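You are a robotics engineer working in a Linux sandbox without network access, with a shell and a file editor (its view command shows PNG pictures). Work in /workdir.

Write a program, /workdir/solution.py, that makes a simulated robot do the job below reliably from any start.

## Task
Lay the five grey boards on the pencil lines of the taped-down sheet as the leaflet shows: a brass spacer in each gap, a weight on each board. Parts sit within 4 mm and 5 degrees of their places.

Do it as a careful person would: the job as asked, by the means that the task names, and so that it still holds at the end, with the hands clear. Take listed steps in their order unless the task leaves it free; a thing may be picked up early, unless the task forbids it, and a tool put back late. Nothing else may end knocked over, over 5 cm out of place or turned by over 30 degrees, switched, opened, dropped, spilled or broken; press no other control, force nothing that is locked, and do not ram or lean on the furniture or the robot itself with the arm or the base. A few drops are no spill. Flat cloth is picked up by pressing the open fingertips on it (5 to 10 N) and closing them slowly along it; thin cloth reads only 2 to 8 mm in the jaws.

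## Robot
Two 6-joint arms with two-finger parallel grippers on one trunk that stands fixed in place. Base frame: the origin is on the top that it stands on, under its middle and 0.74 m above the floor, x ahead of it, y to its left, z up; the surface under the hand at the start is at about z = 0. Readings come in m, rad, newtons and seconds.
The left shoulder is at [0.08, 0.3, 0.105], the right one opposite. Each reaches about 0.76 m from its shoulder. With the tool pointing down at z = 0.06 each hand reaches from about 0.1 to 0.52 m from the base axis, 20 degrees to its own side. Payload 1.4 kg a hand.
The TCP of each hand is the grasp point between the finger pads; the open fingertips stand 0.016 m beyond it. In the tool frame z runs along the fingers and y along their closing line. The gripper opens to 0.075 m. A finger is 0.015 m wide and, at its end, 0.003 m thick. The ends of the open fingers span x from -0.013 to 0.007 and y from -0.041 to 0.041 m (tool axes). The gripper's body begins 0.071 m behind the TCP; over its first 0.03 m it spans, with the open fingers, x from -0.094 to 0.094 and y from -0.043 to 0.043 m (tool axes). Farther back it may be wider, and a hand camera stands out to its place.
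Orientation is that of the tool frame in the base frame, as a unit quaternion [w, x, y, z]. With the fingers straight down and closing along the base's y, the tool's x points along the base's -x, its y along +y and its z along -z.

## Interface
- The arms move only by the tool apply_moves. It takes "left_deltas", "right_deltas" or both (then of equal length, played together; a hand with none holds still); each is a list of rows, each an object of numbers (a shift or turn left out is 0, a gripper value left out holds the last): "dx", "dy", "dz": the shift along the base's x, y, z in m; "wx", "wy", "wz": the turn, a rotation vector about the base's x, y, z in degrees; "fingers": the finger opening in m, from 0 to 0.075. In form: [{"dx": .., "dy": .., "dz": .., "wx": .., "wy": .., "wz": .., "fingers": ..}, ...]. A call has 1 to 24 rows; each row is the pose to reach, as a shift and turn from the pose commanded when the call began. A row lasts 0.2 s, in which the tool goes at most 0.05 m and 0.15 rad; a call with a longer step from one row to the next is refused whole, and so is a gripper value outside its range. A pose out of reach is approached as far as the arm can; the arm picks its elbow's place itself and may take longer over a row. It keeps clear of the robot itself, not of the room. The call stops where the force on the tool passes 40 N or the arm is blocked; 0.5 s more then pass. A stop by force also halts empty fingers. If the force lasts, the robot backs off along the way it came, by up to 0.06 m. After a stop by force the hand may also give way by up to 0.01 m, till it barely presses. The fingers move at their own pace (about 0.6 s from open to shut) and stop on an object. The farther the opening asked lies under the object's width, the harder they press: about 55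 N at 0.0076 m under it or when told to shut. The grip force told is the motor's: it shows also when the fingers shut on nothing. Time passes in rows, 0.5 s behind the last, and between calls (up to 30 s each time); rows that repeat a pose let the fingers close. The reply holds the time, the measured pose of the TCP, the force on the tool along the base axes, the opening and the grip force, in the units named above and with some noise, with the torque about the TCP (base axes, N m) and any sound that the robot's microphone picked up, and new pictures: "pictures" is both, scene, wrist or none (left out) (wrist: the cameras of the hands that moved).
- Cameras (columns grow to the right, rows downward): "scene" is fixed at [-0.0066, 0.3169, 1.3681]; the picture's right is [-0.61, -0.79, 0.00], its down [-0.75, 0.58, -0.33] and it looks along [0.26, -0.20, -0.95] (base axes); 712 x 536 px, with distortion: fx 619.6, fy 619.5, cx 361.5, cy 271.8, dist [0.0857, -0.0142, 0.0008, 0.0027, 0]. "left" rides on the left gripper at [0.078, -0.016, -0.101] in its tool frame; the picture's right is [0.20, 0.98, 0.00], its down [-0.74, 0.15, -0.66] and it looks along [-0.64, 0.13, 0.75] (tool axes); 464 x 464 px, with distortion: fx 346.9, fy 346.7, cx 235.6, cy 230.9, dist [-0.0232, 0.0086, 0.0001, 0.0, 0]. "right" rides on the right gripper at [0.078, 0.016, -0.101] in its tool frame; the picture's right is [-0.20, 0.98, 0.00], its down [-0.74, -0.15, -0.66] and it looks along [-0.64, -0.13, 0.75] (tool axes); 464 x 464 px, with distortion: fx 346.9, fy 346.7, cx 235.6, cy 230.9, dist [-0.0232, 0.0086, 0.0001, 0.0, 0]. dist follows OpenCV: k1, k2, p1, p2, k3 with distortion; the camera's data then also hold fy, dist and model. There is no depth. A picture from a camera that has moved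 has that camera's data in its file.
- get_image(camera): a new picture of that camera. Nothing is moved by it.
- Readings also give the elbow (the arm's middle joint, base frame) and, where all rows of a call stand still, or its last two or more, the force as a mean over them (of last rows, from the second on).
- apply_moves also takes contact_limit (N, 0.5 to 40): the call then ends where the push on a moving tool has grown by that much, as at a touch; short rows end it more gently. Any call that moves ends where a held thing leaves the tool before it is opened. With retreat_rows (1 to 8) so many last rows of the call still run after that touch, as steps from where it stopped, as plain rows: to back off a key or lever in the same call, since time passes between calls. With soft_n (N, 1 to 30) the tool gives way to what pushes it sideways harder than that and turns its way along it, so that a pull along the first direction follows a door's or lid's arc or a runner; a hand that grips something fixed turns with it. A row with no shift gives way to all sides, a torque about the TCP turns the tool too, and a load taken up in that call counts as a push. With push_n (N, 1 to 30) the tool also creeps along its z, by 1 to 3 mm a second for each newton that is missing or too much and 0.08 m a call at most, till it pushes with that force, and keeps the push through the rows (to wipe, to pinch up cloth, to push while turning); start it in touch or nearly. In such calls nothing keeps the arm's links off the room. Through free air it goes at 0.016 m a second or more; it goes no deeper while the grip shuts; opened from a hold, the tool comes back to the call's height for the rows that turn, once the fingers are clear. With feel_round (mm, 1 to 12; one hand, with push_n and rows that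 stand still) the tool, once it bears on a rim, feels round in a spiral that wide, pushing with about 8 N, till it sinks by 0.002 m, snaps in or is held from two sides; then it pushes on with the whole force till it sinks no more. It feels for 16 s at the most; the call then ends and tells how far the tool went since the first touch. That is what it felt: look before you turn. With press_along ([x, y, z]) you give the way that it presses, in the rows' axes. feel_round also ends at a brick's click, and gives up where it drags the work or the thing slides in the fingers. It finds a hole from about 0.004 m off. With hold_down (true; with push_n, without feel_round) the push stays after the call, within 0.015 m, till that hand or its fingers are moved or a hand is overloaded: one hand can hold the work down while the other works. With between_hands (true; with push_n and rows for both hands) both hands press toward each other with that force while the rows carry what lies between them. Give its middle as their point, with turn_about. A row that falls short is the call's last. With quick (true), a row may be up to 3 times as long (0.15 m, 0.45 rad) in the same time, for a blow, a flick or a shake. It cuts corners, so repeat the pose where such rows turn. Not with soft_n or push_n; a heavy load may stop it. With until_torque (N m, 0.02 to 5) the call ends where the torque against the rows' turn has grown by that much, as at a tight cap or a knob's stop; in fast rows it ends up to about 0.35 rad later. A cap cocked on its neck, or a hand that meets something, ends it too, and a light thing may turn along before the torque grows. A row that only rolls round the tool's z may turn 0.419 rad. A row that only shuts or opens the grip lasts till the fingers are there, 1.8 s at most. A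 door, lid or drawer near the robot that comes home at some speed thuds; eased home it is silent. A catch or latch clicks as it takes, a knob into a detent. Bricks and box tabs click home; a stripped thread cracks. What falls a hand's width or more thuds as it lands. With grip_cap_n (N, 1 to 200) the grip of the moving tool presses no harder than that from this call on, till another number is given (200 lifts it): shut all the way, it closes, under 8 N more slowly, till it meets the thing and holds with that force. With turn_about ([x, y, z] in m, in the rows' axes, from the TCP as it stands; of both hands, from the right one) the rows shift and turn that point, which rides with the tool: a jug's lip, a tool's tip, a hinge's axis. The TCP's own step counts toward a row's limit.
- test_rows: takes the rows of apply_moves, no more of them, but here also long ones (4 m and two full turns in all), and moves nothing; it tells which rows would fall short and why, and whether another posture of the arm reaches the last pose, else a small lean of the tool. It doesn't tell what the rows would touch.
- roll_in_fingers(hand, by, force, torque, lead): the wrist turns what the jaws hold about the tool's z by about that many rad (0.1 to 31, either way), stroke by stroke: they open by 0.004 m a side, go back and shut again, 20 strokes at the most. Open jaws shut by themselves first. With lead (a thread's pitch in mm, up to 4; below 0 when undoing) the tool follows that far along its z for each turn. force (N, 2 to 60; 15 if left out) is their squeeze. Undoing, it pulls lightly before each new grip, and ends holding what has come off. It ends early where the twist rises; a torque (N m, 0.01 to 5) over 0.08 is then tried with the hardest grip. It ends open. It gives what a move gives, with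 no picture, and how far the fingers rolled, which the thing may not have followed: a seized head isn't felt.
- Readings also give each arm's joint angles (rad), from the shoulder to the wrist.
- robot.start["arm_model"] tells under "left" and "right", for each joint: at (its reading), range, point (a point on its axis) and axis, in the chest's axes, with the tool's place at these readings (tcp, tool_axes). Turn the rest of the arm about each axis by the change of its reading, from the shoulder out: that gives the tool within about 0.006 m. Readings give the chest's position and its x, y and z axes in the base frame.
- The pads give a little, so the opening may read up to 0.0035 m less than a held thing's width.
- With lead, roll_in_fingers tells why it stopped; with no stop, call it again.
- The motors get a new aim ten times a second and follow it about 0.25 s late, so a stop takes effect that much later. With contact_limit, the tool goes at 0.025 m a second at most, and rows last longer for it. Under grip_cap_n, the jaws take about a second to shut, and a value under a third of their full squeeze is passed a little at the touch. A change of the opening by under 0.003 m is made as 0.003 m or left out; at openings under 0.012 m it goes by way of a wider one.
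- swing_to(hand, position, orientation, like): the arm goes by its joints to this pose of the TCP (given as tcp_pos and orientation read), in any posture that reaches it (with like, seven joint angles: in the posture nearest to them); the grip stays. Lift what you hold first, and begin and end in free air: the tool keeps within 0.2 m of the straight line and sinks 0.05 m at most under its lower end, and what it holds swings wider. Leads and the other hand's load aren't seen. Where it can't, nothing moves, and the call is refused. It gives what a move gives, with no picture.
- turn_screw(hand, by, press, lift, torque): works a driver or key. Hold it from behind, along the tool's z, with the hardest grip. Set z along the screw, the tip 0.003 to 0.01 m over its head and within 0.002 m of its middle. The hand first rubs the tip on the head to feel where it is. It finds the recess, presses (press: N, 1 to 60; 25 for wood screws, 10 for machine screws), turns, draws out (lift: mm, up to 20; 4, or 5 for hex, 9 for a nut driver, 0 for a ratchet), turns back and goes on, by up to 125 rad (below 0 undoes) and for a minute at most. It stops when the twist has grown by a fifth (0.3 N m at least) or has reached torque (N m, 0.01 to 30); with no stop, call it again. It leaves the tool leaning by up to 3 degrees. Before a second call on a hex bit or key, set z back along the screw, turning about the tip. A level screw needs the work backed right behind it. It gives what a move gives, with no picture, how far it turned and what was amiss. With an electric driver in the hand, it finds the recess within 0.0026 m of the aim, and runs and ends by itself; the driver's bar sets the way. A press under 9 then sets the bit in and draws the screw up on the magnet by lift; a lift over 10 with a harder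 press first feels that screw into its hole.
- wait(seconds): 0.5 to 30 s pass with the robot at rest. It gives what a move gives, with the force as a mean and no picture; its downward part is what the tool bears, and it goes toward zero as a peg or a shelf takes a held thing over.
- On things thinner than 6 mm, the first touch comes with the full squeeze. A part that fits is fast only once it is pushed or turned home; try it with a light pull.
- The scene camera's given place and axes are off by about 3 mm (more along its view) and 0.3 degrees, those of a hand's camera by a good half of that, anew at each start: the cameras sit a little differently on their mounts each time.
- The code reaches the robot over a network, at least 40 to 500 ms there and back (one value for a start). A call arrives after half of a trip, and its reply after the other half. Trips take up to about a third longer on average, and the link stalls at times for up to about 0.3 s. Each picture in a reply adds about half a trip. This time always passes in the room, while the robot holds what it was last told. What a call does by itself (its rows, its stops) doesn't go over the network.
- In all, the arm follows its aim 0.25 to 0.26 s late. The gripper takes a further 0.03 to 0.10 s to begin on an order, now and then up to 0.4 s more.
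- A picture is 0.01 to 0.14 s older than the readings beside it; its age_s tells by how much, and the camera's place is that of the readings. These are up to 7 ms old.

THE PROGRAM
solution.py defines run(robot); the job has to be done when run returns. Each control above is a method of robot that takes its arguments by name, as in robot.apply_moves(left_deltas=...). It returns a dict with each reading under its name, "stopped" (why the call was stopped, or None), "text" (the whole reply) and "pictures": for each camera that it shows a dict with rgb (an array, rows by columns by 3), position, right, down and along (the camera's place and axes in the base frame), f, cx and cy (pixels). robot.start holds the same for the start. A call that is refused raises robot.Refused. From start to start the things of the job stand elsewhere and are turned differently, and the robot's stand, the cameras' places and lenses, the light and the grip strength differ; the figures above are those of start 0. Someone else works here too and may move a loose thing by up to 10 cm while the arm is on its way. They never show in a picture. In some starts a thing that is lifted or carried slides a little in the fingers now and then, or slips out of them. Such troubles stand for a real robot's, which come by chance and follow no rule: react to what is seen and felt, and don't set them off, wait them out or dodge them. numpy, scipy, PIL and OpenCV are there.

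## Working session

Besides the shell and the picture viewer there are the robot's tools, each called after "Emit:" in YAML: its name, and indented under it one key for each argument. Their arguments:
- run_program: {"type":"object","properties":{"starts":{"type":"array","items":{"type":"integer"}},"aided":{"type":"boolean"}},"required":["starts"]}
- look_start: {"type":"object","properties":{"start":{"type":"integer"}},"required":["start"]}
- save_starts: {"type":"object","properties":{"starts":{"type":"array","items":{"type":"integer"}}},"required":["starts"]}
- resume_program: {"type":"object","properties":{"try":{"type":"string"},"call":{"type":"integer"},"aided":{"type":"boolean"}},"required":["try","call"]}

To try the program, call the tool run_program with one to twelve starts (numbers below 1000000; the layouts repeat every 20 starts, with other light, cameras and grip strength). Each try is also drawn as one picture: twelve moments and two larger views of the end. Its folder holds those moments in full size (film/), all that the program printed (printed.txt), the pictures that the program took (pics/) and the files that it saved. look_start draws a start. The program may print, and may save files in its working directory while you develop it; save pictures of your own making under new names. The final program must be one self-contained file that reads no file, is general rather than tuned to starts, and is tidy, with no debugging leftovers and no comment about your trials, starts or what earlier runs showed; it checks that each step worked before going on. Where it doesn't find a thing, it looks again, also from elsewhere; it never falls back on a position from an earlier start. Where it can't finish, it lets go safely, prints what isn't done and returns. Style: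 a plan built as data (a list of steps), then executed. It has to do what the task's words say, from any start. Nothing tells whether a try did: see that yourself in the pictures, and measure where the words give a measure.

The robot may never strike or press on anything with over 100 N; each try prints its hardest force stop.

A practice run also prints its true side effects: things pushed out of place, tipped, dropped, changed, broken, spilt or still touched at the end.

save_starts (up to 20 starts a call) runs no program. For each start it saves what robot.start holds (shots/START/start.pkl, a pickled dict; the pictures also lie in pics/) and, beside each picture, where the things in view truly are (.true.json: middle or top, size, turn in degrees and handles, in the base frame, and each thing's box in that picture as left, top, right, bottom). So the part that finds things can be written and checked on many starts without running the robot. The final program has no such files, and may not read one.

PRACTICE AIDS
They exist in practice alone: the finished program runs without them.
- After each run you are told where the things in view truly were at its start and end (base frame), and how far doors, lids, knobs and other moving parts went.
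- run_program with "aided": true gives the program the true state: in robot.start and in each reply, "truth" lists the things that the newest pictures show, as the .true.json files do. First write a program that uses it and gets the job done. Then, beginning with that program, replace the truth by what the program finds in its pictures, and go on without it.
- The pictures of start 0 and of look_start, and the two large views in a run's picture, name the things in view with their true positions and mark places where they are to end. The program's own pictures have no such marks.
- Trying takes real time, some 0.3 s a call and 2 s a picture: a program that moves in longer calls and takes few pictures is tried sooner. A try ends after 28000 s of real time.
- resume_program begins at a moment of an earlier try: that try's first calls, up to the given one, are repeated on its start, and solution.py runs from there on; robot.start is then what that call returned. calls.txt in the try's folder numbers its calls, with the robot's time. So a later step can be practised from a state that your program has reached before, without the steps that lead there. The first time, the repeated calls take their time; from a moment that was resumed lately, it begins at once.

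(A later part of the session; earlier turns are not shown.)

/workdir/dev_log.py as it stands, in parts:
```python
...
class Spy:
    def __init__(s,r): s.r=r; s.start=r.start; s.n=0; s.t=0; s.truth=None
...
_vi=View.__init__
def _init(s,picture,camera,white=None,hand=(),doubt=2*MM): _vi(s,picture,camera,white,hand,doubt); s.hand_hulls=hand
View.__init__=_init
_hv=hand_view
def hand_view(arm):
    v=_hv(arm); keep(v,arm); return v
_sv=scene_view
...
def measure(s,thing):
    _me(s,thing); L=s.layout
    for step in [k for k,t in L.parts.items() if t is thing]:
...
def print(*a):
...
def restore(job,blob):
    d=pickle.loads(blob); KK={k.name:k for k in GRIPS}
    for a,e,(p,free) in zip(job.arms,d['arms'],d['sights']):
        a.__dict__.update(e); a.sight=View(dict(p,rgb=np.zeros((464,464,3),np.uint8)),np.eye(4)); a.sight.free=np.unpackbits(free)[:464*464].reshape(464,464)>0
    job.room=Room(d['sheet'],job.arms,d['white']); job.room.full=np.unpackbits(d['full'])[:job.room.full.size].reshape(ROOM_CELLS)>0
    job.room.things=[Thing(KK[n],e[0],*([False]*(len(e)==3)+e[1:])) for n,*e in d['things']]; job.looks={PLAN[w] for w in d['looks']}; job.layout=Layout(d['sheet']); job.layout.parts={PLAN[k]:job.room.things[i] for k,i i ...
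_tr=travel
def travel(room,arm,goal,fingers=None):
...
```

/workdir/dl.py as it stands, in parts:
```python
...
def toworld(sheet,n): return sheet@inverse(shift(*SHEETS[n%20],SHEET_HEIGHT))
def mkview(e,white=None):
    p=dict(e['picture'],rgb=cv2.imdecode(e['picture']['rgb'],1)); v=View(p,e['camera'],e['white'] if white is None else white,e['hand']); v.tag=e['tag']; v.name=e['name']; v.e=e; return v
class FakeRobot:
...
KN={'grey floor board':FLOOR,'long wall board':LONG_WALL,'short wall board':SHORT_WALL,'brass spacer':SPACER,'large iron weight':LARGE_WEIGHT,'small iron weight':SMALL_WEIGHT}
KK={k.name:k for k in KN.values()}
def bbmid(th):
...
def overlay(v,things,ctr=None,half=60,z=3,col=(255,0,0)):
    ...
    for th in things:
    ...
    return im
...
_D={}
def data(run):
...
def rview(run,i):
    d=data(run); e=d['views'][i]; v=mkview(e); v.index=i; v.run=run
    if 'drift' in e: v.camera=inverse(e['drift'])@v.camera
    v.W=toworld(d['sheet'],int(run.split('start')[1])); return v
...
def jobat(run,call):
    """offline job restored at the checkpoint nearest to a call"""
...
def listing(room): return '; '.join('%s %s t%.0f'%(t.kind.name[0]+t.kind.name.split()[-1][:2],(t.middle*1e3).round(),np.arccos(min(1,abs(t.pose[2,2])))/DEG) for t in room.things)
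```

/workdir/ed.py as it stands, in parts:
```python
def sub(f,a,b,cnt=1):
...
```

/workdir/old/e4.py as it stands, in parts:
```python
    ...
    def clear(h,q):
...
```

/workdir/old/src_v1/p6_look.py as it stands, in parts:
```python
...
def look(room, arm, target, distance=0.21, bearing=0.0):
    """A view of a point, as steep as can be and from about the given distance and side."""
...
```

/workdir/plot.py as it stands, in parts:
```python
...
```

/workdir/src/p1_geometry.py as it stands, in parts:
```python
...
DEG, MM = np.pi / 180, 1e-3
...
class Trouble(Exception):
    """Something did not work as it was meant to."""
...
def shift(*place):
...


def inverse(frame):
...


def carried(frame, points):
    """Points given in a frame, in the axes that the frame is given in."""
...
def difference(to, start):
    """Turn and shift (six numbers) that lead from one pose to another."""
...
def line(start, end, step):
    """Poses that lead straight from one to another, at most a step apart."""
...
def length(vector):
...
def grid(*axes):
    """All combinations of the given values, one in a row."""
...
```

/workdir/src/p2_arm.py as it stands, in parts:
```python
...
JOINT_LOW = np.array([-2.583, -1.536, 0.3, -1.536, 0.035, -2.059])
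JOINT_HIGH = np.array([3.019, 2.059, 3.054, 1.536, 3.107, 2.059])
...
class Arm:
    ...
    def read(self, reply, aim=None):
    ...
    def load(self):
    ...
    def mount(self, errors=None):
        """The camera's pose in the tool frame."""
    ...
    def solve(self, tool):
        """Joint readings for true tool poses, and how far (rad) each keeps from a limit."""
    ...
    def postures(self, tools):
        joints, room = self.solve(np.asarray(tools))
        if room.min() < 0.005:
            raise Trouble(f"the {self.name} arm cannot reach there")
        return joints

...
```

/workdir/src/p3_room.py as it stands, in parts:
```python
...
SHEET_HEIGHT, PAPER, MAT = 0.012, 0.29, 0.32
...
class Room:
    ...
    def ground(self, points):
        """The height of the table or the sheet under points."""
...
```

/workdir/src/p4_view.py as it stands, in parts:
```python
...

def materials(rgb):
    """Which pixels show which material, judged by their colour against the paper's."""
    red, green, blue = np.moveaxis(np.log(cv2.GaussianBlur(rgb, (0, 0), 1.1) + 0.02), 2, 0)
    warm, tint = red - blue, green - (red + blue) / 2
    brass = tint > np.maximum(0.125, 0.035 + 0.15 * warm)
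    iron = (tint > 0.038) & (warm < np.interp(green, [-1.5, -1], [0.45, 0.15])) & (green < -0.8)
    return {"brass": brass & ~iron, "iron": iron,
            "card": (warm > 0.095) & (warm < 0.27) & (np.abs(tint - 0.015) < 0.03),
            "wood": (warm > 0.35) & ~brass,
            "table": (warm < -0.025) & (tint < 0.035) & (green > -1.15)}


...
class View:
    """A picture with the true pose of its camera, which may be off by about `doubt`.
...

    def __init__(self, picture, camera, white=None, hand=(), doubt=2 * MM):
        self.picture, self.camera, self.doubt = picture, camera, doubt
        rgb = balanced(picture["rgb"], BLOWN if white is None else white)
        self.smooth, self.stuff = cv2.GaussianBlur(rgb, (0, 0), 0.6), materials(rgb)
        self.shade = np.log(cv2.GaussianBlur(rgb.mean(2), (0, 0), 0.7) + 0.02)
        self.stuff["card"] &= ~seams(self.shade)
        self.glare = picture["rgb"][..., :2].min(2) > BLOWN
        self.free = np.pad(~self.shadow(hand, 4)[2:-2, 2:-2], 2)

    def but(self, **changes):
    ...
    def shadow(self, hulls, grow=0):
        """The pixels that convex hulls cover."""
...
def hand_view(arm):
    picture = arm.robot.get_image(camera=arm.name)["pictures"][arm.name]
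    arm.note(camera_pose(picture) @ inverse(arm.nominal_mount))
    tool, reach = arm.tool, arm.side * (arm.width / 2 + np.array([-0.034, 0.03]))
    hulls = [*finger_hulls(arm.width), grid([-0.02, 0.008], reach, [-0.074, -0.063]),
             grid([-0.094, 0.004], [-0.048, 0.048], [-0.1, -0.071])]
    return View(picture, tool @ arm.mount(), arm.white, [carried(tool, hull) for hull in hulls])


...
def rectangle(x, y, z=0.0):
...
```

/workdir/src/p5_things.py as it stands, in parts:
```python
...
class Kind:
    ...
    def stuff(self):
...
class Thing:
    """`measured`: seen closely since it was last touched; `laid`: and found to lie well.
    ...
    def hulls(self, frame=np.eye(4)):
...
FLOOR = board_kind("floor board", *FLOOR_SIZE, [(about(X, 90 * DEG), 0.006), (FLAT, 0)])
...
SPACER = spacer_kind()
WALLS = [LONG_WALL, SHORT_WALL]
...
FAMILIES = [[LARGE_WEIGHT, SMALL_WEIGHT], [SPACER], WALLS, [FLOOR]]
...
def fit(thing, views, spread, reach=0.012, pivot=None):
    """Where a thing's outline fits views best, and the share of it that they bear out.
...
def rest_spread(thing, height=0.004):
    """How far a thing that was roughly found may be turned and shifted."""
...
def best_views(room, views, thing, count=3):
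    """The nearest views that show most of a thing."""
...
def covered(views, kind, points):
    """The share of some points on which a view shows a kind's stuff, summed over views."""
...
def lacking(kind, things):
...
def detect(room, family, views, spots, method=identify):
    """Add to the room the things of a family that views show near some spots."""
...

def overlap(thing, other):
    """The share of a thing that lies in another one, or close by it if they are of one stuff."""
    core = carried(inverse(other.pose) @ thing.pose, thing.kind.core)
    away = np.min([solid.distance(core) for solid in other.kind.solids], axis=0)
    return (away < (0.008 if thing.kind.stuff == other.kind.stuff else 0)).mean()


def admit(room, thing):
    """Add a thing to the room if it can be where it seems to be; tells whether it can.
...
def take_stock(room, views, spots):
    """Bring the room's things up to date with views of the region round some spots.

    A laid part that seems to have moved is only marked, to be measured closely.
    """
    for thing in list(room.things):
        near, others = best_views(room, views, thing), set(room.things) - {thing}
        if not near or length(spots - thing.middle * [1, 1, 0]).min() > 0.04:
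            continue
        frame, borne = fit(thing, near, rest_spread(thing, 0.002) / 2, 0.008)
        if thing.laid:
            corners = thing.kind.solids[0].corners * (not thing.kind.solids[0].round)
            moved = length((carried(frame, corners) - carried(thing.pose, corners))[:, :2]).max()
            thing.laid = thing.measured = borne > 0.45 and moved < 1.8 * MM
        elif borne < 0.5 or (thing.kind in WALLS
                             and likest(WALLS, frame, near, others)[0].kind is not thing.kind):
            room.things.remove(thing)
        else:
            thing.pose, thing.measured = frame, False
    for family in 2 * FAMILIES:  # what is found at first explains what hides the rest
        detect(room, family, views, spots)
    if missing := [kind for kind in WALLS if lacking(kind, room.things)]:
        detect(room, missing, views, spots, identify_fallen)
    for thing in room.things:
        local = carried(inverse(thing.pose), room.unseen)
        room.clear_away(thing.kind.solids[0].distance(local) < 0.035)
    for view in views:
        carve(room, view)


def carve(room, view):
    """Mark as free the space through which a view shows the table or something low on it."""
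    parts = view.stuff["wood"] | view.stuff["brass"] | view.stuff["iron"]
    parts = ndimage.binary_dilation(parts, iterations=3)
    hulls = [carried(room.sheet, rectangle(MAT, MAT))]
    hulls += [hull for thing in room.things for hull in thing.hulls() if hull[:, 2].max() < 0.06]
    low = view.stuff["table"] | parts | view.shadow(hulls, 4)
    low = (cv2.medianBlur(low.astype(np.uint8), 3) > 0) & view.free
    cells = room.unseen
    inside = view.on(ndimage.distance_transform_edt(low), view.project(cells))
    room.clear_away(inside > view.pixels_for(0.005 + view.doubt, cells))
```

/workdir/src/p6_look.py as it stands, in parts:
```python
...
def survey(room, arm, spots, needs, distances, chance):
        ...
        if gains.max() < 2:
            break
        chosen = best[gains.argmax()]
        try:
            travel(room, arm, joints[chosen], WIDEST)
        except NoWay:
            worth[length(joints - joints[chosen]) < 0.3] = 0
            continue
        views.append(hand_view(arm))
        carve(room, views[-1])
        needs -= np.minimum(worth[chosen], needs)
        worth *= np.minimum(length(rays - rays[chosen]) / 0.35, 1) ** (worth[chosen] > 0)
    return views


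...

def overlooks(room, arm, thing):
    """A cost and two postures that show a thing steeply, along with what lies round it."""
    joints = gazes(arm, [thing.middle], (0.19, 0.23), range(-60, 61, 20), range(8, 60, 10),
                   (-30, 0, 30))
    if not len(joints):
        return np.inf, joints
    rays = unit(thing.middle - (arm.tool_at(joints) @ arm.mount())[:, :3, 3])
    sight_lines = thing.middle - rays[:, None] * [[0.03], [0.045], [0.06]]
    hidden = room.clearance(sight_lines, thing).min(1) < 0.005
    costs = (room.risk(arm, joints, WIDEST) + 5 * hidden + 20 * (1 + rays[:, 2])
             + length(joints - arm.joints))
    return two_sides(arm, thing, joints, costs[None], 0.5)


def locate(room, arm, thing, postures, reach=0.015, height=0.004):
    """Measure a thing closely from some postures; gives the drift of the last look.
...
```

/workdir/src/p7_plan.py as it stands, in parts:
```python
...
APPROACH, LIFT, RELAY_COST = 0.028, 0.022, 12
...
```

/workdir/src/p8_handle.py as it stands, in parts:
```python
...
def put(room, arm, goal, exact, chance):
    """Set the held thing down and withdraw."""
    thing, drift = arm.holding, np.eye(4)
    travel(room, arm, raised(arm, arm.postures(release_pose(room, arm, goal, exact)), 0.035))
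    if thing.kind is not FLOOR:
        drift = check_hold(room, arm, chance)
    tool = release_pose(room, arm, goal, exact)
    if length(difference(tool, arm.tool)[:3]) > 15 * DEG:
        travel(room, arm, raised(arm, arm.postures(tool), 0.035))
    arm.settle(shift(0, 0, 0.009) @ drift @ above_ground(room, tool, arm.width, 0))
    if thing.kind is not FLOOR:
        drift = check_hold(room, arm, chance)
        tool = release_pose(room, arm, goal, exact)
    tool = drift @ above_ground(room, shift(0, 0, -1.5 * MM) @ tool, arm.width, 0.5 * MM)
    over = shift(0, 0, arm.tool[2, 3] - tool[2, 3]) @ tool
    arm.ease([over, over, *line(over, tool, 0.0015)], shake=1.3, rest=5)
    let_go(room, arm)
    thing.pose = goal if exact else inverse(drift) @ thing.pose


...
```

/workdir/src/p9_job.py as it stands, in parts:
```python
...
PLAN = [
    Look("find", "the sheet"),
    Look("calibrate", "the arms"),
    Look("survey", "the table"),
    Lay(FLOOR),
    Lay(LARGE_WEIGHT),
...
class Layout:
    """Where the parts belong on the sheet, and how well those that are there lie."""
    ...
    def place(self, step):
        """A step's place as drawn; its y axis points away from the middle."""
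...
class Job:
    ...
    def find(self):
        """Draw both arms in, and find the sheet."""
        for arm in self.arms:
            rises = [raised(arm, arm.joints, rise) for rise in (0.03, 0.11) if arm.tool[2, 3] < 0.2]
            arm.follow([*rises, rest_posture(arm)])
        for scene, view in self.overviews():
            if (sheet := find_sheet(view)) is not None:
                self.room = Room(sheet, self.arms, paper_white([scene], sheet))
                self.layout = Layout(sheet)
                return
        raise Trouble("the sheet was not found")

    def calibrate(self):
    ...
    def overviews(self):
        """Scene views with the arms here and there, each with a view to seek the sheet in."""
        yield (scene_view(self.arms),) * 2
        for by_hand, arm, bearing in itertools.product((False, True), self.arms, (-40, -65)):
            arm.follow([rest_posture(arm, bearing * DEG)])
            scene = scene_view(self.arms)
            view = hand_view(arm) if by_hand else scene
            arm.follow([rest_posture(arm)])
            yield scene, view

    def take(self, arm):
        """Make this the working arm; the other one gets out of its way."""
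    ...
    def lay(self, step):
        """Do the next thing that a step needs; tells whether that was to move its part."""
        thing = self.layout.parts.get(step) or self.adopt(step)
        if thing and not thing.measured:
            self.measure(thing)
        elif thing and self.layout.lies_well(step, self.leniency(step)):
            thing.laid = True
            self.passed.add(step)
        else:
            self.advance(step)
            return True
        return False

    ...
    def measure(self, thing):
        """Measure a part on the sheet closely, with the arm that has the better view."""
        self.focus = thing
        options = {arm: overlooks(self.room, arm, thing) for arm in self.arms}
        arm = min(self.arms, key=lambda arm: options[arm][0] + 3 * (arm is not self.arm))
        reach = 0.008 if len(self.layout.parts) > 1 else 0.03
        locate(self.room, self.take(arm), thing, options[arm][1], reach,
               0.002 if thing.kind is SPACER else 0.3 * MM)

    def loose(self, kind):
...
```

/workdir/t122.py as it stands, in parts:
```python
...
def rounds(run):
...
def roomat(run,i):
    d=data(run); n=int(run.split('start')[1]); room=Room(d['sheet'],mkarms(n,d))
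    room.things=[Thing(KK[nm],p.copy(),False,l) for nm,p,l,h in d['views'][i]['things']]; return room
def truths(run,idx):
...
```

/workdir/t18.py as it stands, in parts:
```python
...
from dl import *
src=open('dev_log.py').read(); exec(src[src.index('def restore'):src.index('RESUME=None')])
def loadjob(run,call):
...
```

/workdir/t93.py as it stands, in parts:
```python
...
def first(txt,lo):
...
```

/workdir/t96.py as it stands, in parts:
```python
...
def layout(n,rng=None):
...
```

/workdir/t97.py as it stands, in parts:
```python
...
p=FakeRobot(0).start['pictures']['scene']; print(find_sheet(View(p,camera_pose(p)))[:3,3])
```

```bash
cd /workdir && sed -n 80,243p src/p3_room.py; OMP_NUM_THREADS=1 python - <<'E'
from dl import *
run='036_start200'; d=data(run); job=jobat(run,102); arm=job.arms[1]
for e in d['ease'][:4]:
    print(e[0],e[1],e[-1],'goal',e[7]/DEG,'joints',e[8]/DEG,(difference(e[6],e[5])*([1/DEG]*3+[1e3]*3)))
    for T in (e[5],e[6]):
        j,r=arm.solve(line(T,shift(0,0,LIFT)@T,.004)); print('   ',(r*1e3).round(),j[-1]/DEG)
print(JOINT_LOW/DEG,JOINT_HIGH/DEG)
print([ (np.array(j['range'])/DEG).round(1) for j in FakeRobot(0).start['arm_model']['right']['joints']])
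E
```

```text
    cells = np.unique(np.rint(points / 0.012), axis=0, return_index=True)[1]
    return np.c_[points[cells], np.zeros(len(cells))]


# ---------------------------------------------------------------- the room

SHEET_HEIGHT, PAPER, MAT = 0.012, 0.29, 0.32
MAT_BLOCK = Solid((MAT, MAT, 0.1), -0.1)
# The table's edges as seen from the sheet; walls and shelves may stand at the far and left ones.
TABLE_NEAR, TABLE_FAR, TABLE_LEFT = -0.44, 0.375, 0.55
WALL_BLOCK = Solid((2, 2, 2), -1)
STAND_POST = Solid((0.08, 0.08, 1.4), round=True)
ARM_BASE = [Solid((0.1, 0.1, 0.14), round=True), Solid((0.085, 0.205, 0.035))]
CELL, ROOM_CORNER, ROOM_CELLS = 0.01, np.array([-0.15, -0.75, 0.055]), (105, 151, 30)
LOW_CLUTTER, TALL_CLUTTER = 0.13, 0.3
FIXTURES = 0.04  # holders and racks up to this high may stand anywhere on the table
TOUCH = 1000


class Room:
    """What the arms have to keep clear of: known things, and space not yet seen to be free."""

    def __init__(self, sheet, arms, white=None):
        self.sheet, self.things = sheet, []
        self.snags = np.zeros((0, 3))  # where the fingers have failed to take hold
        self.white = white  # the paper's colour in the scene camera's pictures
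        self.fixed = [(sheet, MAT_BLOCK), (np.eye(4), STAND_POST)]
        self.fixed += [(sheet @ shift(TABLE_FAR + 1, 0, 0), WALL_BLOCK),
                       (sheet @ shift(0, TABLE_LEFT + 1.02, 0), WALL_BLOCK)]
        self.fixed += [(arm.foot, solid) for arm in arms for solid in ARM_BASE]
        cells = ROOM_CORNER + CELL * grid(*map(np.arange, ROOM_CELLS))
        beyond = carried(inverse(sheet), cells)[:, 0] > MAT / 2
        low = cells[:, 2] < np.where(beyond, TALL_CLUTTER, LOW_CLUTTER)
        self.full = (low & (self.ground(cells) == 0)).reshape(ROOM_CELLS)

    def ground(self, points):
        """The height of the table or the sheet under points."""
        local = carried(inverse(self.sheet), points)
        return SHEET_HEIGHT * (np.abs(local[..., :2]).max(-1) < MAT / 2)

    def clear_away(self, free):
        """Take cells out of the unseen space, and with them all that would float above them."""
        self.full[self.full] = ~free
        self.full = np.logical_and.accumulate(self.full, axis=2)
        self.__dict__.pop("depth", None)

    @property
    def unseen(self):
        return ROOM_CORNER + CELL * np.argwhere(self.full)

    @cached_property
    def depth(self):
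        """How deep each cell lies in unseen space (below zero: how far from it)."""
        return CELL * np.where(self.full, ndimage.distance_transform_edt(self.full) - 0.5,
                               0.5 - ndimage.distance_transform_edt(~self.full))

    def clearance(self, points, ignore=None):
        """How far points keep from the table and from all that is known."""
        solids = self.fixed + [(thing.pose, solid) for thing in self.things
                               if thing is not ignore for solid in thing.kind.solids]
        least = points[..., 2].copy()
        low, high = points.min(-2), points.max(-2)
        for frame, solid in solids:
            place = frame[:3, 3]
            near = length(place - np.clip(place, low, high)) < length(solid.size) + 0.06
            away = solid.distance(carried(inverse(frame), points[near]))
            least[near] = np.minimum(least[near], away)
        return least

    def intrusion(self, points, radii):
        """How far sets of balls reach into unseen space, with a margin."""
        cells = np.moveaxis((points - ROOM_CORNER) / CELL, -1, 0)
        depth = ndimage.map_coordinates(self.depth, cells, order=1, mode="nearest")
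        under = np.maximum(ROOM_CORNER[2] - 0.03 - points[..., 2], 0)
        return np.maximum(depth - under + radii + 0.006, 0).max(-1)

    def risk(self, arm, joints, width, load=(), ignore=None, margin=0.02, floor=0.0):
        """A cost for each of some postures; it is over TOUCH where the arm would touch."""
        balls = np.vstack([hand_balls(arm.side, width), *load])
        tools, places, axes = forward(arm.side, arm.true_joints(joints, 0.0, arm.errors))
        places = carried(arm.stand(arm.errors), places)
        elbow, knuckle, wrist = (places[:, None, i] for i in (2, 3, 4))
        links = np.hstack([knuckle + np.linspace(0, 1, 6)[:, None] * (elbow - knuckle),
                           wrist + 0.07 * arm.side * axes[:, None, 4]])
        points = np.hstack([carried(arm.stand(arm.errors) @ tools, balls[:, :3]), links])
        depths, radii = np.vstack([balls[:, 2:], [[-1, 0.04]] * 7]).T
        other_arm = carried(arm.foot, forward(arm.side, rest_posture(arm))[1][1:3]) * [1, -1, 1]
        berths = radii + np.where(depths < -0.15, 0.075, 0.05)
        other_gap = (from_segment(points, *other_arm) - berths).min(1)
        away, tips = self.clearance(points, ignore) - radii, depths > -0.02
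        gaps = np.stack([away[:, tips].min(1) / (0.4 * margin), away[:, ~tips].min(1) / margin,
                         np.minimum(own_gap(arm, joints, balls) / 0.04, other_gap / 0.05)])
        lowest = np.maximum(floor, FIXTURES * (depths < -0.045) * (self.ground(points) == 0))
        lowness = np.maximum(lowest + radii - points[..., 2], 0).max(1)
        inward = 0.135 - length((wrist[:, 0] - arm.foot[:3, 3])[:, :2])  # there it errs the most
        return ([20, 20, 40] @ np.clip(1 - gaps, 0, 2) ** 2 + TOUCH * (gaps.min(0) < 0)
                + 1000 * (self.intrusion(points, radii) + lowness) + 200 * inward.clip(0))


# ---------------------------------------------------------------- ways through the room

TUCKED = np.array([-32, 114, 84, 90, 0]) * DEG  # drawn in like this, an arm swings past the post


def raised(arm, joints, rise):
    """A posture above this one; the tool tilts and draws in or out as far as the arm demands."""
    tool = arm.tool_at(joints)
    out = unit((tool[:3, 3] - arm.foot[:3, 3]) * [1, 1, 0])
    tilt, back = grid(np.arange(0, 61, 6) * DEG, np.arange(-4, 8) * 0.02).T
    steps = np.hstack([np.outer(tilt, np.cross(out, Z)), rise * Z - np.outer(back, out)])
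    postures, slack = arm.solve(nudged(tool, steps))
    cramp = np.maximum(0.02 - own_gap(arm, postures, hand_balls(arm.side, arm.width)), 0)
    costs = tilt + 8 * np.abs(back) + 40 * cramp + 100 * (slack < 0.05)
    return postures[costs.argmin()] if slack.max() > 0.05 else joints


def best_way(room, arm, goal, width):
    """The lowest clear path of joint readings to a posture, and its cost."""
    load = balls_on(arm.holding.hulls(inverse(arm.tool))) if arm.holding else ()
    ends = np.array([arm.joints, goal])
    heights = arm.tool_at(ends)[:, 2, 3]

    def risk(joints):
        return room.risk(arm, joints, width, load, arm.holding, floor=0.05)

    at_ends, options = risk(ends), []
    for level in (0, 0.085, 0.115, 0.15, 0.2, 0.26, 0.33):
        if level and level <= heights.min():
            continue
        above = [raised(arm, joints, level - height) if level > height else joints
                 for joints, height in zip(ends, heights)]
        for detour in ([], [rest_posture(arm, 20 * DEG)], [[end[0], *TUCKED] for end in ends]):
            corners = np.array([ends[0], above[0], *detour, above[1], goal])
            samples = np.vstack([np.linspace(a, b, int(np.abs(b - a).max() / 0.04) + 2)
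                                 for a, b in zip(corners, corners[1:])])
            risks = risk(samples)
            excused = at_ends * np.exp(-(length(samples[:, None] - ends) / 0.25) ** 4)
            excess = np.maximum(risks - excused.max(1), 0).max()
            steps = length(np.diff(corners, axis=0))
            cost = excess + risks.mean() + 10 * level + 5 * len(detour)
            options.append((cost, corners[1:][steps > 0]))
            if excess < 5:
                break
        if options[-1][0] < 10 * level + 1:
            break
    return min(options, key=lambda option: option[0])


def travel(room, arm, goal, fingers=None):
    cost, path = best_way(room, arm, goal, max(arm.width, fingers or 0))
    if cost > 0.9 * TOUCH:
        raise NoWay(f"the {arm.name} arm has no clear way")
    if len(path):
        arm.trim = arm.trim / 2
        arm.follow(path, fingers=fingers)


def rest_posture(arm, bearing=75 * DEG):
    """The arm drawn in, with the hand high and turned out to its own side."""
    outward = about(Z, bearing * arm.side)
    tool = pose(outward @ about(Y, -25 * DEG) @ DOWN, outward @ [0.2, 0, 0.23])
    return backward(arm.side, tool)[0]


right pick 108 goal [-10.93  42.86  51.3   84.89  69.24  85.45] joints [-10.83  43.14  50.78  85.33  69.26  85.49] [0.01 0.23 0.12 0.04 1.29 0.09]
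    [ 37.  18.  -0. -20. -40. -60.] [-10.93  44.81  42.78  91.47  69.24  85.46]
    [ 29.  10.  -9. -28. -48. -69.] [-10.76  45.18  42.11  91.99  69.27  85.52]
right pick 109 goal [-10.31  42.15  55.53  81.14  69.23  86.12] joints [-10.33  41.93  55.51  80.96  69.29  86.47] [-0.11 -0.26 -0.34  0.91 -0.05  1.66]
    [103.  87.  70.  52.  34.  16.] [-10.31  43.37  48.36  87.09  69.23  86.12]
    [106.  90.  72.  55.  37.  18.] [-10.28  43.19  48.27  86.95  69.29  86.51]
right put 114 goal [  37.63   13.97  143.55  -43.59   61.3  -105.44] joints [  37.39   14.02  143.55  -43.65   60.9  -105.69] [ 0.04 -0.13  0.16  0.84 -0.91  0.14]
    [219. 219. 218. 218. 218. 218.] [  37.58    9.22  141.95  -37.24   61.26 -105.47]
    [214. 214. 214. 213. 213. 213.] [  37.27    9.28  141.94  -37.3    60.85 -105.75]
right put 115 goal [  37.66   16.41  144.13  -46.61   61.33 -105.43] joints [  37.82   16.41  144.14  -47.3    61.38 -105.01] [ 0.57 -0.17 -0.01 -0.15  1.61  2.35]
    [219. 219. 219. 219. 219. 218.] [  37.61   11.42  142.77  -40.26   61.28 -105.45]
    [227. 227. 227. 227. 227. 226.] [  37.8    11.43  142.77  -40.97   61.33 -105.  ]
[-147.99  -88.01   17.19  -88.01    2.01 -117.97] [172.98 117.97 174.98  88.01 178.02 117.97]Traceback (most recent call last):
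  File "<stdin>", line 8, in <module>
KeyError: 'joints'
```

```bash
cd /workdir && grep -n "MISHAPS =" -A2 src/p1*.py; python - <<'E'
from ed import *
sub('p4','''def materials(rgb):
    """Which pixels show which material, judged by their colour against the paper's."""''','''def materials(rgb, on_mat):
    """Which pixels show which material, judged by their colour against the paper's.

    Off the mat, card has to be told from the leaflet, which is nearly as warm.
    """''')
sub('p4','''    return {"brass": brass & ~iron, "iron": iron,
            "card": (warm > 0.095) & (warm < 0.27) & (np.abs(tint - 0.015) < 0.03),
            "wood": (warm > 0.35) & ~brass,''','''    card = (warm > np.where(on_mat, 0.07, 0.092)) & (warm < 0.27) & (np.abs(tint - 0.015) < 0.03)
    return {"brass": brass & ~iron, "iron": iron, "card": card, "wood": (warm > 0.35) & ~brass,''')
sub('p4','''    def __init__(self, picture, camera, white=None, hand=(), doubt=2 * MM):''','''    def __init__(self, picture, camera, white=None, hand=(), doubt=2 * MM, mat=()):''')
sub('p4','''        self.smooth, self.stuff = cv2.GaussianBlur(rgb, (0, 0), 0.6), materials(rgb)
        self.shade = np.log(cv2.GaussianBlur(rgb.mean(2), (0, 0), 0.7) + 0.02)
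''','''        self.smooth = cv2.GaussianBlur(rgb, (0, 0), 0.6)
        self.shade = np.log(cv2.GaussianBlur(rgb.mean(2), (0, 0), 0.7) + 0.02)
        self.stuff = materials(rgb, self.shadow(mat))
''')
sub('p4','def hand_view(arm):','def hand_view(arm, mat=()):')
sub('p4','''    return View(picture, tool @ arm.mount(), arm.white, [carried(tool, hull) for hull in hulls])''','''    hulls = [carried(tool, hull) for hull in hulls]
    return View(picture, tool @ arm.mount(), arm.white, hulls, mat=mat)''')
sub('p3','''        self.sheet, self.things = sheet, []
''','''        self.sheet, self.things = sheet, []
        self.mat = [carried(sheet, rectangle(MAT, MAT))]  # its hull
''')
sub('p5','''    hulls = [carried(room.sheet, rectangle(MAT, MAT))]
    hulls += [hull for thing in room.things for hull in thing.hulls() if hull[:, 2].max() < 0.06]
    low = view.stuff["table"] | parts | view.shadow(hulls, 4)''','''    hulls = [hull for thing in room.things for hull in thing.hulls() if hull[:, 2].max() < 0.06]
    low = view.stuff["table"] | parts | view.shadow(room.mat + hulls, 4)''')
sub('p6','views.append(hand_view(arm))','views.append(hand_view(arm, room.mat))')
sub('p6','''    view = hand_view(arm)
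    paper =''','''    view = hand_view(arm, room.mat)
    paper =''')
sub('p5','''    for family in 2 * FAMILIES:''','''    if lacking(FLOOR, room.things) and room.ground(spots).any():  # its halves look like walls
        room.things = [thing for thing in room.things
                       if thing.laid or not (thing.kind in WALLS and room.ground(thing.middle))]
        detect(room, [FLOOR], views, spots[room.ground(spots) > 0])
    for family in 2 * FAMILIES:''')
sub('p2','''        joints, room = self.solve(np.asarray(tools))
        if room.min() < 0.005:
            raise Trouble(f"the {self.name} arm cannot reach there")
        return joints''','''        """Joint readings that reach tool poses, or very nearly so."""
        joints, room = self.solve(np.asarray(tools))
        if room.min() < -0.02:
            raise Trouble(f"the {self.name} arm cannot reach there")
        return np.clip(joints, JOINT_LOW + 0.005, JOINT_HIGH - 0.005)''')
sub('p8','''    thing.pose = goal if exact else inverse(drift) @ thing.pose''','''    thing.pose = goal if exact or thing.kind.stuff == "card" else inverse(drift) @ thing.pose''')
import re
s=open('dev_log.py').read()
s=s.replace("def _init(s,picture,camera,white=None,hand=(),doubt=2*MM): _vi(s,picture,camera,white,hand,doubt)","def _init(s,picture,camera,white=None,hand=(),doubt=2*MM,mat=()): _vi(s,picture,camera,white,hand,doubt,mat)")
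s=s.replace("def hand_view(arm):\n    v=_hv(arm)","def hand_view(arm,mat=()):\n    v=_hv(arm,mat)")
open('dev_log.py','w').write(s)
s=open('dl.py').read()
s=s.replace("def mkview(e,white=None):","def mkview(e,white=None,mat=()):").replace("else white,e['hand']); v.tag","else white,e['hand'],mat=mat); v.tag").replace("v=mkview(e); v.index=i; v.run=run","v=mkview(e,mat=[carried(d['sheet'],rectangle(MAT,MAT))]*(not __import__('os').environ.get('NOMAT'))); v.index=i; v.run=run")
open('dl.py','w').write(s)
E
cat t116.py t117.py t97.py
```

```text
37:MISHAPS = (Trouble, ValueError, IndexError, cv2.error)  # odd pictures can upset the reckoning
38-
39-
from t107 import *
import dl
def replay(run,d,arms,i,level,cast,skip):
    e=d['views'][i]; a=arms[e['name']]; a.tool=e['tool']; room=Room.__new__(Room); room.sheet=d['sheet']
    room.things=[Thing(KK[n],p,False,l) for n,p,l,h in e['things']]
    w=a.white if not level else level*np.exp(cast*np.array([.5,0,-.5]))
    dl.hand_view=lambda arm:View(blown(e,a.white,level,cast),e['camera'],w,e['hand'])
    return room,*sight(room,a)
if __name__=='__main__':
  R=[]
  for run in sys.argv[2:]:
    d=data(run); arms={a.name:a for a in mkarms(int(run[-3:]),d)}
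    for tag,kn,idx,p0,p1,b in d['fits']:
        if tag!='locate': continue
        for k,(level,cast) in enumerate(((0,0),(300,-.1),(300,.12))):
            V=[]
            for i in idx: room,v,drift=replay(run,d,arms,i,level,cast,0); V.append(v)
            th=min([t for t in room.things if t.kind.name==kn],key=lambda t:length(t.pose[:3,3]-p0[:3,3])); V[-1].doubt=.1*MM; on=room.ground(th.middle)>0
            fr,bo=fit(th,unblocked(room,V,th),rest_spread(th,.004 if not on else .002 if th.kind is SPACER else .0003),.012)
            v.e=d['views'][i]; v.W=toworld(d['sheet'],int(run[-3:])); tt=truething(v,th.kind,th.middle)
            if tt is None: continue
            m=bbmid(Thing(th.kind,fr)); dv=carried(drift,m)-m
            if not k: m0,dv0=m,dv
            R.append([int(run[-3:]),idx[0],list(KK).index(kn),on,k,b,bo,length((bbmid(Thing(th.kind,p1))-bbmid(tt))[:2])*1e3,length((m-bbmid(tt))[:2])*1e3,length(m-m0)*1e3,length(dv-dv0)*1e3])
    dl._D.clear()
  np.save(f'v/r{sys.argv[1]}.npy',R)
import numpy as np
np.set_printoptions(precision=2,suppress=True,linewidth=170)
R=np.vstack([np.load('v/r0.npy'),np.load('v/r1.npy')]); P=lambda x,q=(50,90,100):np.percentile(x,q)
for on in(0,1):
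  for k in range(3):
    r=R[(R[:,3]==on)&(R[:,4]==k)]
    if not k: print('old',len(r),P(r[:,5],(0,10,50)),P(r[:,7]))
    print(on,k,'borne',P(r[:,6],(0,10,50)),'err',P(r[:,8]),'vs plain',P(r[:,9]),'drift',P(r[:,10]))
print(R[(R[:,6]<.55)|(R[:,9]>1.3)][:14])
# smoke test of vision + planning on a recorded run
from dl import *
run=sys.argv[1]; d=data(run); c=max(d['points']); job=jobat(run,c); room=job.room; wh=lambda a,g:np.zeros(len(g))
V=[rview(run,i) for i,e in enumerate(d['views']) if e['call']>c and e['tag']=='look_round']; spots=carried(room.sheet,grid(*[np.arange(-4,5)*.027]*2,[-.012]))
take_stock(room,V,spots); print(len(V),len(room.things),sum(t.laid for t in room.things))
for st,th in list(job.layout.parts.items())[::4]:
    print(st,[round(overlooks(room,a,th)[0]) if overlooks(room,a,th)[0]<1e9 else None for a in job.arms],job.layout.lies_well(st,job.leniency(st)), bool(best_push(room,job.arms,th,job.layout.goal(st),wh)) if th.flat else '')
a=job.arms[0]; print(np.degrees(raised(a,a.joints,.04)),a.sag(a.joints),len(arm_hulls(a)))
p=FakeRobot(0).start['pictures']['scene']; print(find_sheet(View(p,camera_pose(p)))[:3,3])
```

```bash
cd /workdir && sed -i "s/room.sheet=d\['sheet'\]$/room.sheet=d['sheet']; room.mat=[carried(room.sheet,rectangle(MAT,MAT))]/; s/lambda arm:View(blown(e,a.white,level,cast),e\['camera'\],w,e\['hand'\])/lambda arm,mat=():View(blown(e,a.white,level,cast),e['camera'],w,e['hand'],mat=mat)/" t116.py
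cat > t137.py <<'E'
# forgetting test: each on-sheet thing is struck before a recorded look round; is it found again?
from t122 import *
import dl
dl.carve=lambda *a:None
for run in sys.argv[1:]:
    dl._D.clear(); bad=[]; n=0; t0=time.time()
    for idx in rounds(run)[1:4]:
        room0=roomat(run,idx[0]); V=[rview(run,i) for i in idx]; spots=carried(room0.sheet,grid(*[np.arange(-4,5)*.027]*2,[-.012])); spots=spots[length(spots-spots.mean(0))<.116]
        on=[t for t in room0.things if room0.ground(t.middle) and t.laid]
        if not on:
            take_stock(room0,V,spots); room0.things=[t for t in room0.things if room0.ground(t.middle)]; print(run,idx[0],listing(room0)); continue
        for gone in [[t] for t in on]+[on]:
            room=copy.copy(room0); room.full=room0.full.copy(); room.things=[copy.copy(t) for t in room0.things if t not in gone]; take_stock(room,V,spots); n+=1
            for g in gone:
                c=[t for t in room.things if t.kind is g.kind and length(t.middle-g.middle)<.004 and not t.fallen]
                if not c: bad.append(f"{idx[0]}{'A' if len(gone)>1 else ''} miss {g.kind.name} {(carried(inverse(room.sheet),g.middle)[:2]*1e3).round()}")
            for t in room.things:
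                if not any(t.kind is g.kind and length(t.middle-g.middle)<.006 for g in room0.things): bad.append(f"{idx[0]}{'A' if len(gone)>1 else ''} extra {t.kind.name} {(carried(inverse(room.sheet),t.middle)*1e3).round()}")
    print(run,n,'%.0fs'%(time.time()-t0),'; '.join(dict.fromkeys(bad)),flush=True)
E
export OMP_NUM_THREADS=1; (python t137.py 036_start200 036_start233 036_start207 036_start246 & python t137.py 036_start210 036_start204 036_start219 036_start236; wait)
```

```text
036_start210 52 fbo [376.  10.  12.] t1
036_start210 56 fbo [374.  10.  13.] t0
036_start210 61 fbo [376.   9.  12.] t1
036_start210 0 4s 
036_start200 48 fbo [378.  69.  13.] t0
036_start200 54 fbo [377.  69.  14.] t0
036_start200 59 fbo [377.  69.  14.] t1
036_start200 0 4s 
036_start204 28 29s 117 miss large weight [0. 0.]; 117 miss spacer [67.  1.]; 117 miss spacer [  2. -58.]; 117 miss spacer [ 2. 58.]; 117 miss long wall [ -0. -88.]; 117 miss long wall [ 1. 87.]; 117 miss short wall [96.  1.]; 117 miss short wall [-98.  -0.]; 117 miss floor board [-1. -0.]; 117A miss large weight [0. 0.]; 117A miss spacer [67.  1.]; 117A miss spacer [  2. -58.]; 117A miss spacer [ 2. 58.]; 117A miss long wall [ -0. -88.]; 117A miss long wall [ 1. 87.]; 117A miss short wall [96.  1.]; 117A miss short wall [-98.  -0.]; 117A miss floor board [-1. -0.]; 131 miss floor board [-1. -0.]; 131A miss floor board [-1. -0.]
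036_start233 33 62s 95 miss floor board [ 0. -1.]; 95 extra short wall [-40.  -1.   1.]; 134 miss spacer [ 1. 60.]; 134 miss spacer [  0. -61.]; 134 miss short wall [-97.  -1.]; 134 miss floor board [ 0. -1.]; 134A miss spacer [ 1. 60.]; 134A miss spacer [  0. -61.]; 134A miss short wall [-97.  -1.]; 134A miss floor board [ 0. -1.]; 167 miss long wall [-1. 86.]; 167 miss floor board [ 0. -1.]; 167 extra long wall [-1. 29.  4.]; 167A miss long wall [-1. 86.]; 167A miss long wall [  1. -88.]; 167A miss short wall [97.  1.]; 167A miss floor board [ 0. -1.]; 167A extra short wall [ 41. -59.   1.]; 167A extra long wall [56. 29.  1.]
036_start219 27 56s 101 miss floor board [ 0. -1.]; 101A miss long wall [-0. 86.]; 101A miss floor board [ 0. -1.]; 101A extra floor board [-1. 55.  2.]; 101A extra long wall [ -1. -31.   2.]; 152 miss floor board [ 0. -1.]; 152 extra short wall [ -8. -92.   1.]; 152A miss long wall [  1. -89.]; 152A miss floor board [ 0. -1.]; 152A extra short wall [ -8. -92.   1.]; 167 miss floor board [ 0. -1.]; 167A miss short wall [96.  1.]; 167A miss floor board [ 0. -1.]; 167A extra short wall [ 65. -30.   2.]; 167A extra short wall [65. 29.  2.]
036_start207 26 44s 88A miss short wall [-96.  -0.]; 88A miss floor board [1. 0.]; 88A extra floor board [-56.   0.   1.]; 88A extra short wall [41.  0.  1.]; 105 miss spacer [70.  1.]; 105 miss long wall [ 1. 89.]; 105 miss short wall [99.  0.]; 105 miss floor board [1. 0.]; 105 extra short wall [-39.  -6.   5.]; 105A miss spacer [70.  1.]; 105A miss long wall [ 1. 89.]; 105A miss short wall [99.  0.]; 105A miss short wall [-96.  -0.]; 105A miss floor board [1. 0.]; 105A extra floor board [-55.  -3.   2.]; 127 miss spacer [70.  1.]; 127 miss floor board [1. 0.]; 127 extra long wall [-0. 30.  2.]; 127A miss spacer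 [70.  1.]; 127A miss floor board [1. 0.]; 127A extra long wall [-0. 30.  2.]
036_start236 33 58s 100 miss floor board [-1. -1.]; 100 extra short wall [-41.  -0.   0.]; 100A miss floor board [-1. -1.]; 100A extra short wall [-41.  -0.   0.]; 100A extra short wall [39.  1.  0.]; 128 miss floor board [-1. -1.]; 128 extra short wall [-41.   0.   1.]; 128A miss floor board [-1. -1.]; 128A extra short wall [-41.   0.   1.]; 160 miss floor board [-1. -1.]; 160A miss short wall [97. -1.]; 160A miss floor board [-1. -1.]; 160A extra short wall [ 65. -30.   1.]
036_start246 33 72s 91 miss short wall [97.  1.]; 91 miss floor board [-1. -1.]; 91 extra short wall [-41.  -1.   3.]; 91A miss short wall [97.  1.]; 120 miss floor board [-1. -1.]; 120A miss floor board [-1. -1.]; 151 miss short wall [-98.  -1.]; 151 miss floor board [-1. -1.]; 151 extra short wall [40. -2. -0.]; 151A miss short wall [-98.  -1.]; 151A miss short wall [97.  1.]; 151A miss floor board [-1. -1.]
```

```bash
cd /workdir && cat > t138.py <<'E'
# low close fits on things that truly are there
from dl import *
import dl,os
B={}
for r in sorted(glob.glob('runs/*')):
    run=r[5:]
    if not any(run.startswith(p) for p in sys.argv[1:]): continue
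    import gzip
    try: d=pickle.load(gzip.open(r+'/small.gz'))
    except Exception: continue
    n=int(run.split('start')[1]); W=toworld(d['sheet'],n)
    for tag,kn,idx,p0,p1,b in d['fits'] or []:
        if tag!='locate': continue
        th=Thing(KK[kn],p0); T=[t for i in idx for t in d['views'][i]['truth'] or [] if KN.get(t['name']) is th.kind]
        dist=min([length(carried(W,t['centre'])-bbmid(th)) for t in T],default=9); on=np.abs(carried(inverse(d['sheet']),th.middle)[:2]).max()<.16
        if dist<.01:
            B.setdefault((kn,bool(on)),[]).append(b)
            if b<.56: print(run,kn,idx,'on' if on else 'off','%.2f'%b,'%.0fmm'%(dist*1e3))
for k in sorted(B): print(k,len(B[k]),np.percentile(B[k],[0,2,10,50]))
E
OMP_NUM_THREADS=1 python t138.py 024 029 03
```

```text
029_start162 small weight [190, 191] off 0.56 0mm
029_start164 spacer [100, 101] off 0.47 2mm
029_start166 small weight [175, 176] off 0.54 1mm
029_start167 large weight [55, 56] off 0.27 1mm
029_start169 floor board [487, 488] off 0.10 2mm
029_start170 floor board [57, 58] on 0.00 0mm
029_start170 floor board [113, 114] on 0.00 2mm
029_start170 floor board [119, 120] on 0.00 2mm
029_start170 floor board [173, 174] on 0.00 1mm
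029_start170 floor board [272, 273] on 0.00 1mm
029_start170 floor board [328, 329] on 0.00 1mm
029_start170 floor board [334, 335] on 0.00 1mm
029_start170 floor board [389, 390] on 0.00 2mm
029_start174 small weight [138, 139] off 0.56 1mm
029_start178 spacer [143, 144] on 0.40 8mm
034_start215 short wall [195, 196] on 0.50 0mm
034_start215 floor board [768, 769] on 0.46 1mm
034_start237 long wall [118, 119] off 0.56 0mm
036_start210 floor board [50, 51] on 0.46 0mm
('floor board', False) 31 [0.1  0.46 0.7  0.84]
('floor board', True) 130 [0.   0.   0.65 0.84]
('large weight', False) 27 [0.27 0.53 0.84 0.89]
('large weight', True) 31 [0.77 0.78 0.79 0.87]
('long wall', False) 103 [0.56 0.65 0.73 0.9 ]
('long wall', True) 103 [0.6  0.61 0.74 0.82]
('short wall', False) 60 [0.8  0.86 0.9  0.93]
('short wall', True) 87 [0.5  0.59 0.73 0.84]
('small weight', False) 57 [0.54 0.56 0.66 0.9 ]
('small weight', True) 66 [0.67 0.71 0.73 0.79]
('spacer', False) 61 [0.47 0.6  0.69 0.87]
('spacer', True) 151 [0.4  0.81 0.84 0.88]
```

```bash
cd /workdir && python - <<'E'
from ed import *
sub('p3','''        self.snags =''','''        self.places = []  # things as they are to lie in the end
        self.snags =''')
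sub('p5','''def overlap(thing, other):''','''def detect_at_places(room, views):
    """Add to the room those lacking things that lie near their places; the upper ones first."""
    for guess in reversed(room.places):
        if lacking(guess.kind, room.things) and (near := best_views(room, views, guess)):
            frame, borne = fit(guess, near, rest_spread(guess, 0.002) / 2)
            if borne > 0.55 and covered(near, guess.kind, carried(frame, guess.kind.core)) > 0.3:
                admit(room, Thing(guess.kind, frame))


def overlap(thing, other):''')
sub('p5','''    if lacking(FLOOR, room.things) and room.ground(spots).any():  # its halves look like walls
        room.things = [thing for thing in room.things
                       if thing.laid or not (thing.kind in WALLS and room.ground(thing.middle))]
        detect(room, [FLOOR], views, spots[room.ground(spots) > 0])
''','''    on_sheet = spots[room.ground(spots) > 0]
    if lacking(FLOOR, room.things) and len(on_sheet):  # its halves may have been taken for walls
        room.things = [thing for thing in room.things
                       if thing.laid or not (thing.kind in WALLS and room.ground(thing.middle))]
    detect_at_places(room, views)
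    if lacking(FLOOR, room.things) and len(on_sheet):
        detect(room, [FLOOR], views, on_sheet)
''')
sub('p9','''                self.layout = Layout(sheet)
''','''                self.layout = Layout(sheet)
                self.room.places = [Thing(step.kind, self.layout.place(step))
                                    for step in PLAN if isinstance(step, Lay)]
''')
sub('p6','''def overlooks(room, arm, thing):
    """A cost and two postures that show a thing steeply, along with what lies round it."""''','''def overlooks(room, arm, thing, lean):
    """A cost and two postures that show a thing steeply; `lean` biases the way they look."""''')
sub('p6','''20 * (1 + rays[:, 2])''','''20 * (1 + rays @ (Z + lean))''')
sub('p9','''            self.measure(thing)''','''            self.measure(thing)''')
sub('p9','''        options = {arm: overlooks(self.room, arm, thing) for arm in self.arms}''','''        lean = self.chance.normal(0, 0.3 * min(self.failures[thing.kind], 2), 3) * [1, 1, 0]
        options = {arm: overlooks(self.room, arm, thing, lean) for arm in self.arms}''')
sub('p9','''        locate(self.room, self.take(arm), thing, options[arm][1], reach,
               0.002 if thing.kind is SPACER else 0.3 * MM)
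''','''        self.failures[thing.kind] += 1
        locate(self.room, self.take(arm), thing, options[arm][1], reach,
               0.002 if thing.kind is SPACER else 0.3 * MM)
        self.failures[thing.kind] = 0
''')
s=open('t122.py').read()
s=s.replace("    room.things=[Thing(KK[nm],p.copy()","    L=Layout(d['sheet']); room.places=[Thing(s.kind,L.place(s)) for s in PLAN if isinstance(s,Lay)]\n    room.things=[Thing(KK[nm],p.copy()")
open('t122.py','w').write(s)
s=open('t97.py').read().replace("overlooks(room,a,th)","overlooks(room,a,th,0)"); open('t97.py','w').write(s)
s=open('dev_log.py').read()
s=s.replace("job.layout.parts={PLAN[k]:job.room.things[i] for k,i in d['parts'].items()}","job.layout.parts={PLAN[k]:job.room.things[i] for k,i in d['parts'].items()}\n    job.room.places=[Thing(s.kind,job.layout.place(s)) for s in PLAN if isinstance(s,Lay)]")
open('dev_log.py','w').write(s)
E
export OMP_NUM_THREADS=1; (python t137.py 036_start200 036_start233 036_start207 036_start246 & python t137.py 036_start210 036_start204 036_start219 036_start236; wait) | cut -c1-900
```

```text
036_start210 52 fbo [375.  10.  13.] t1
036_start210 56 fbo [375.  10.  13.] t0
036_start210 61 fbo [376.  10.  13.] t0
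036_start210 0 3s 
036_start200 48 fbo [377.  69.  13.] t0
036_start200 54 fbo [377.  69.  13.] t0
036_start200 59 fbo [377.  69.  13.] t0
036_start200 0 3s 
036_start204 28 18s 117 miss large weight [0. 0.]; 117 miss spacer [67.  1.]; 117 miss spacer [  2. -58.]; 117 miss spacer [ 2. 58.]; 117 miss long wall [ -0. -88.]; 117 miss long wall [ 1. 87.]; 117 miss short wall [96.  1.]; 117 miss short wall [-98.  -0.]; 117 miss floor board [-1. -0.]; 117A miss large weight [0. 0.]; 117A miss spacer [67.  1.]; 117A miss spacer [  2. -58.]; 117A miss spacer [ 2. 58.]; 117A miss long wall [ -0. -88.]; 117A miss long wall [ 1. 87.]; 117A miss short wall [96.  1.]; 117A miss short wall [-98.  -0.]; 117A miss floor board [-1. -0.]
036_start233 33 31s 
036_start219 27 25s 
036_start207 26 23s 105 miss short wall [99.  0.]; 105A miss long wall [ 1. 89.]; 105A miss short wall [99.  0.]
036_start236 33 40s 100 miss floor board [-1. -1.]; 100 extra short wall [-41.  -0.   0.]; 100A miss floor board [-1. -1.]; 100A extra short wall [-41.  -0.   0.]; 128 miss floor board [-1. -1.]; 128 extra short wall [-41.   0.   1.]; 128A miss floor board [-1. -1.]; 128A extra short wall [-41.   0.   1.]; 160 miss floor board [-1. -1.]; 160A miss floor board [-1. -1.]
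036_start246 33 33s 151 miss short wall [-98.  -1.]; 151A miss short wall [-98.  -1.]
```

```bash
cd /workdir && cat > t139.py <<'E'
from t122 import *
ims=[]
for a in sys.argv[1:]:
    run,i,k=a.split(':'); idx=next(r for r in rounds(run) if r[0]==int(i)); room=roomat(run,idx[0]); V=[rview(run,i) for i in idx]
    g=room.places[int(k)]; old=min(room.things,key=lambda t:length(t.middle-g.middle)); room.things.remove(old)
    near=best_views(room,V,g); fr,b=fit(g,near,rest_spread(g,.002)/2); th=Thing(g.kind,fr)
    print(a,g.kind.name,[v.index for v in near],'%.2f'%b,'old %.2f'%fit(old,near,rest_spread(g,.002)/2,.008)[1],covered(near,g.kind,carried(fr,g.kind.core)),(th.middle-old.middle)*1e3,[round(overlap(th,o),2) for o in room.things if overlap(th,o)])
    ims.append(np.hstack([overlay(v.but(smooth=v.smooth*np.where(v.free,1,.4)[...,None]*np.where(v.stuff['card'][...,None],[1,.85,.7],1)),[th],th.middle,100,2) for v in (near*3)[:3]]))
cv2.imwrite('v/a.png',np.vstack(ims)[...,::-1])
E
OMP_NUM_THREADS=1 python t139.py 036_start236:100:0 036_start207:105:4 036_start246:151:5
```

```text
036_start236:100:0 floor board [103, 100, 101] 0.85 old 0.84 2.0 [-0.22  0.22 -0.61] []Traceback (most recent call last):
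  File "/workdir/t139.py", line 6, in <module>
    near=best_views(room,V,g); fr,b=fit(g,near,rest_spread(g,.002)/2); th=Thing(g.kind,fr)
                                    ~~~^^^^^^^^^^^^^^^^^^^^^^^^^^^^^^
  File "/workdir/src/p5_things.py", line 196, in fit
    frame, offsets = refine(start, measure, np.r_[spread, doubts], radii)
                     ~~~~~~^^^^^^^^^^^^^^^^^^^^^^^^^^^^^^^^^^^^^^^^^^^^^^
  File "/workdir/src/p4_view.py", line 170, in refine
    slopes, misses, weights = measure(nudged(start, change[:6]), reach, *change[6:])
    ^^^^^^^^^^^^^^^^^^^^^^^
ValueError: not enough values to unpack (expected 3, got 0)
```

```bash
cd /workdir && for r in runs/0{24,29,34,35,36}_*; do echo $r $(grep -m1 " stock " $r/events.txt | cut -c20- | sed 's/^[0-9]* //; s/fbo lwa lwa lwe ssp ssp ssp ssp swa swa swe swe swe swe/OK/'); done | grep -v "[0-9] OK$"; cat t125.py; OMP_NUM_THREADS=1 python t125.py 036_start236
```

```text
runs/024_start154 fbo OK
runs/029_start160
runs/029_start166 fbo lwa lwe ssp ssp ssp ssp swa swa swa swe swe swe swe
runs/029_start169 lwa lwa lwe ssp ssp ssp ssp swa swa swe swe swe swe
runs/029_start170 fbo lwe ssp ssp ssp ssp swe swe swe swe
runs/029_start171 fbo lwa lwe ssp ssp ssp ssp swa swa swa swe swe swe swe
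runs/029_start173 fbo lwa lwa lwe ssp ssp ssp ssp swa swa swa swe swe swe swe
runs/029_start178 fbo lwa lwa lwe ssp ssp ssp swa swa swe swe swe swe
runs/034_start208 fbo fbo lwa lwa lwa lwe ssp ssp ssp ssp swa swa swe swe swe swe
runs/034_start225 fbo OK
runs/034_start249 fbo lwa lwa lwe ssp ssp ssp ssp swa swa swe swe swe
runs/035_start243 fbo lwa lwe ssp ssp ssp ssp swa swa swa swe swe swe swe
runs/036_start204 fbo lwa lwa lwe ssp ssp ssp swa swa swe swe swe swe
runs/036_start236 fbo OK
from t122 import *
import dl
for run in sys.argv[1:]:
    idx=rounds(run)[0]; room=roomat(run,idx[-1]+1); print(run,len(room.things),compare(room.things,truths(run,idx))); dl._D.clear()
036_start236 15 floor board [ 7.3  4.1 -2.2] 89 87; EXTRA floor board [ 62. 651.  57.]
```

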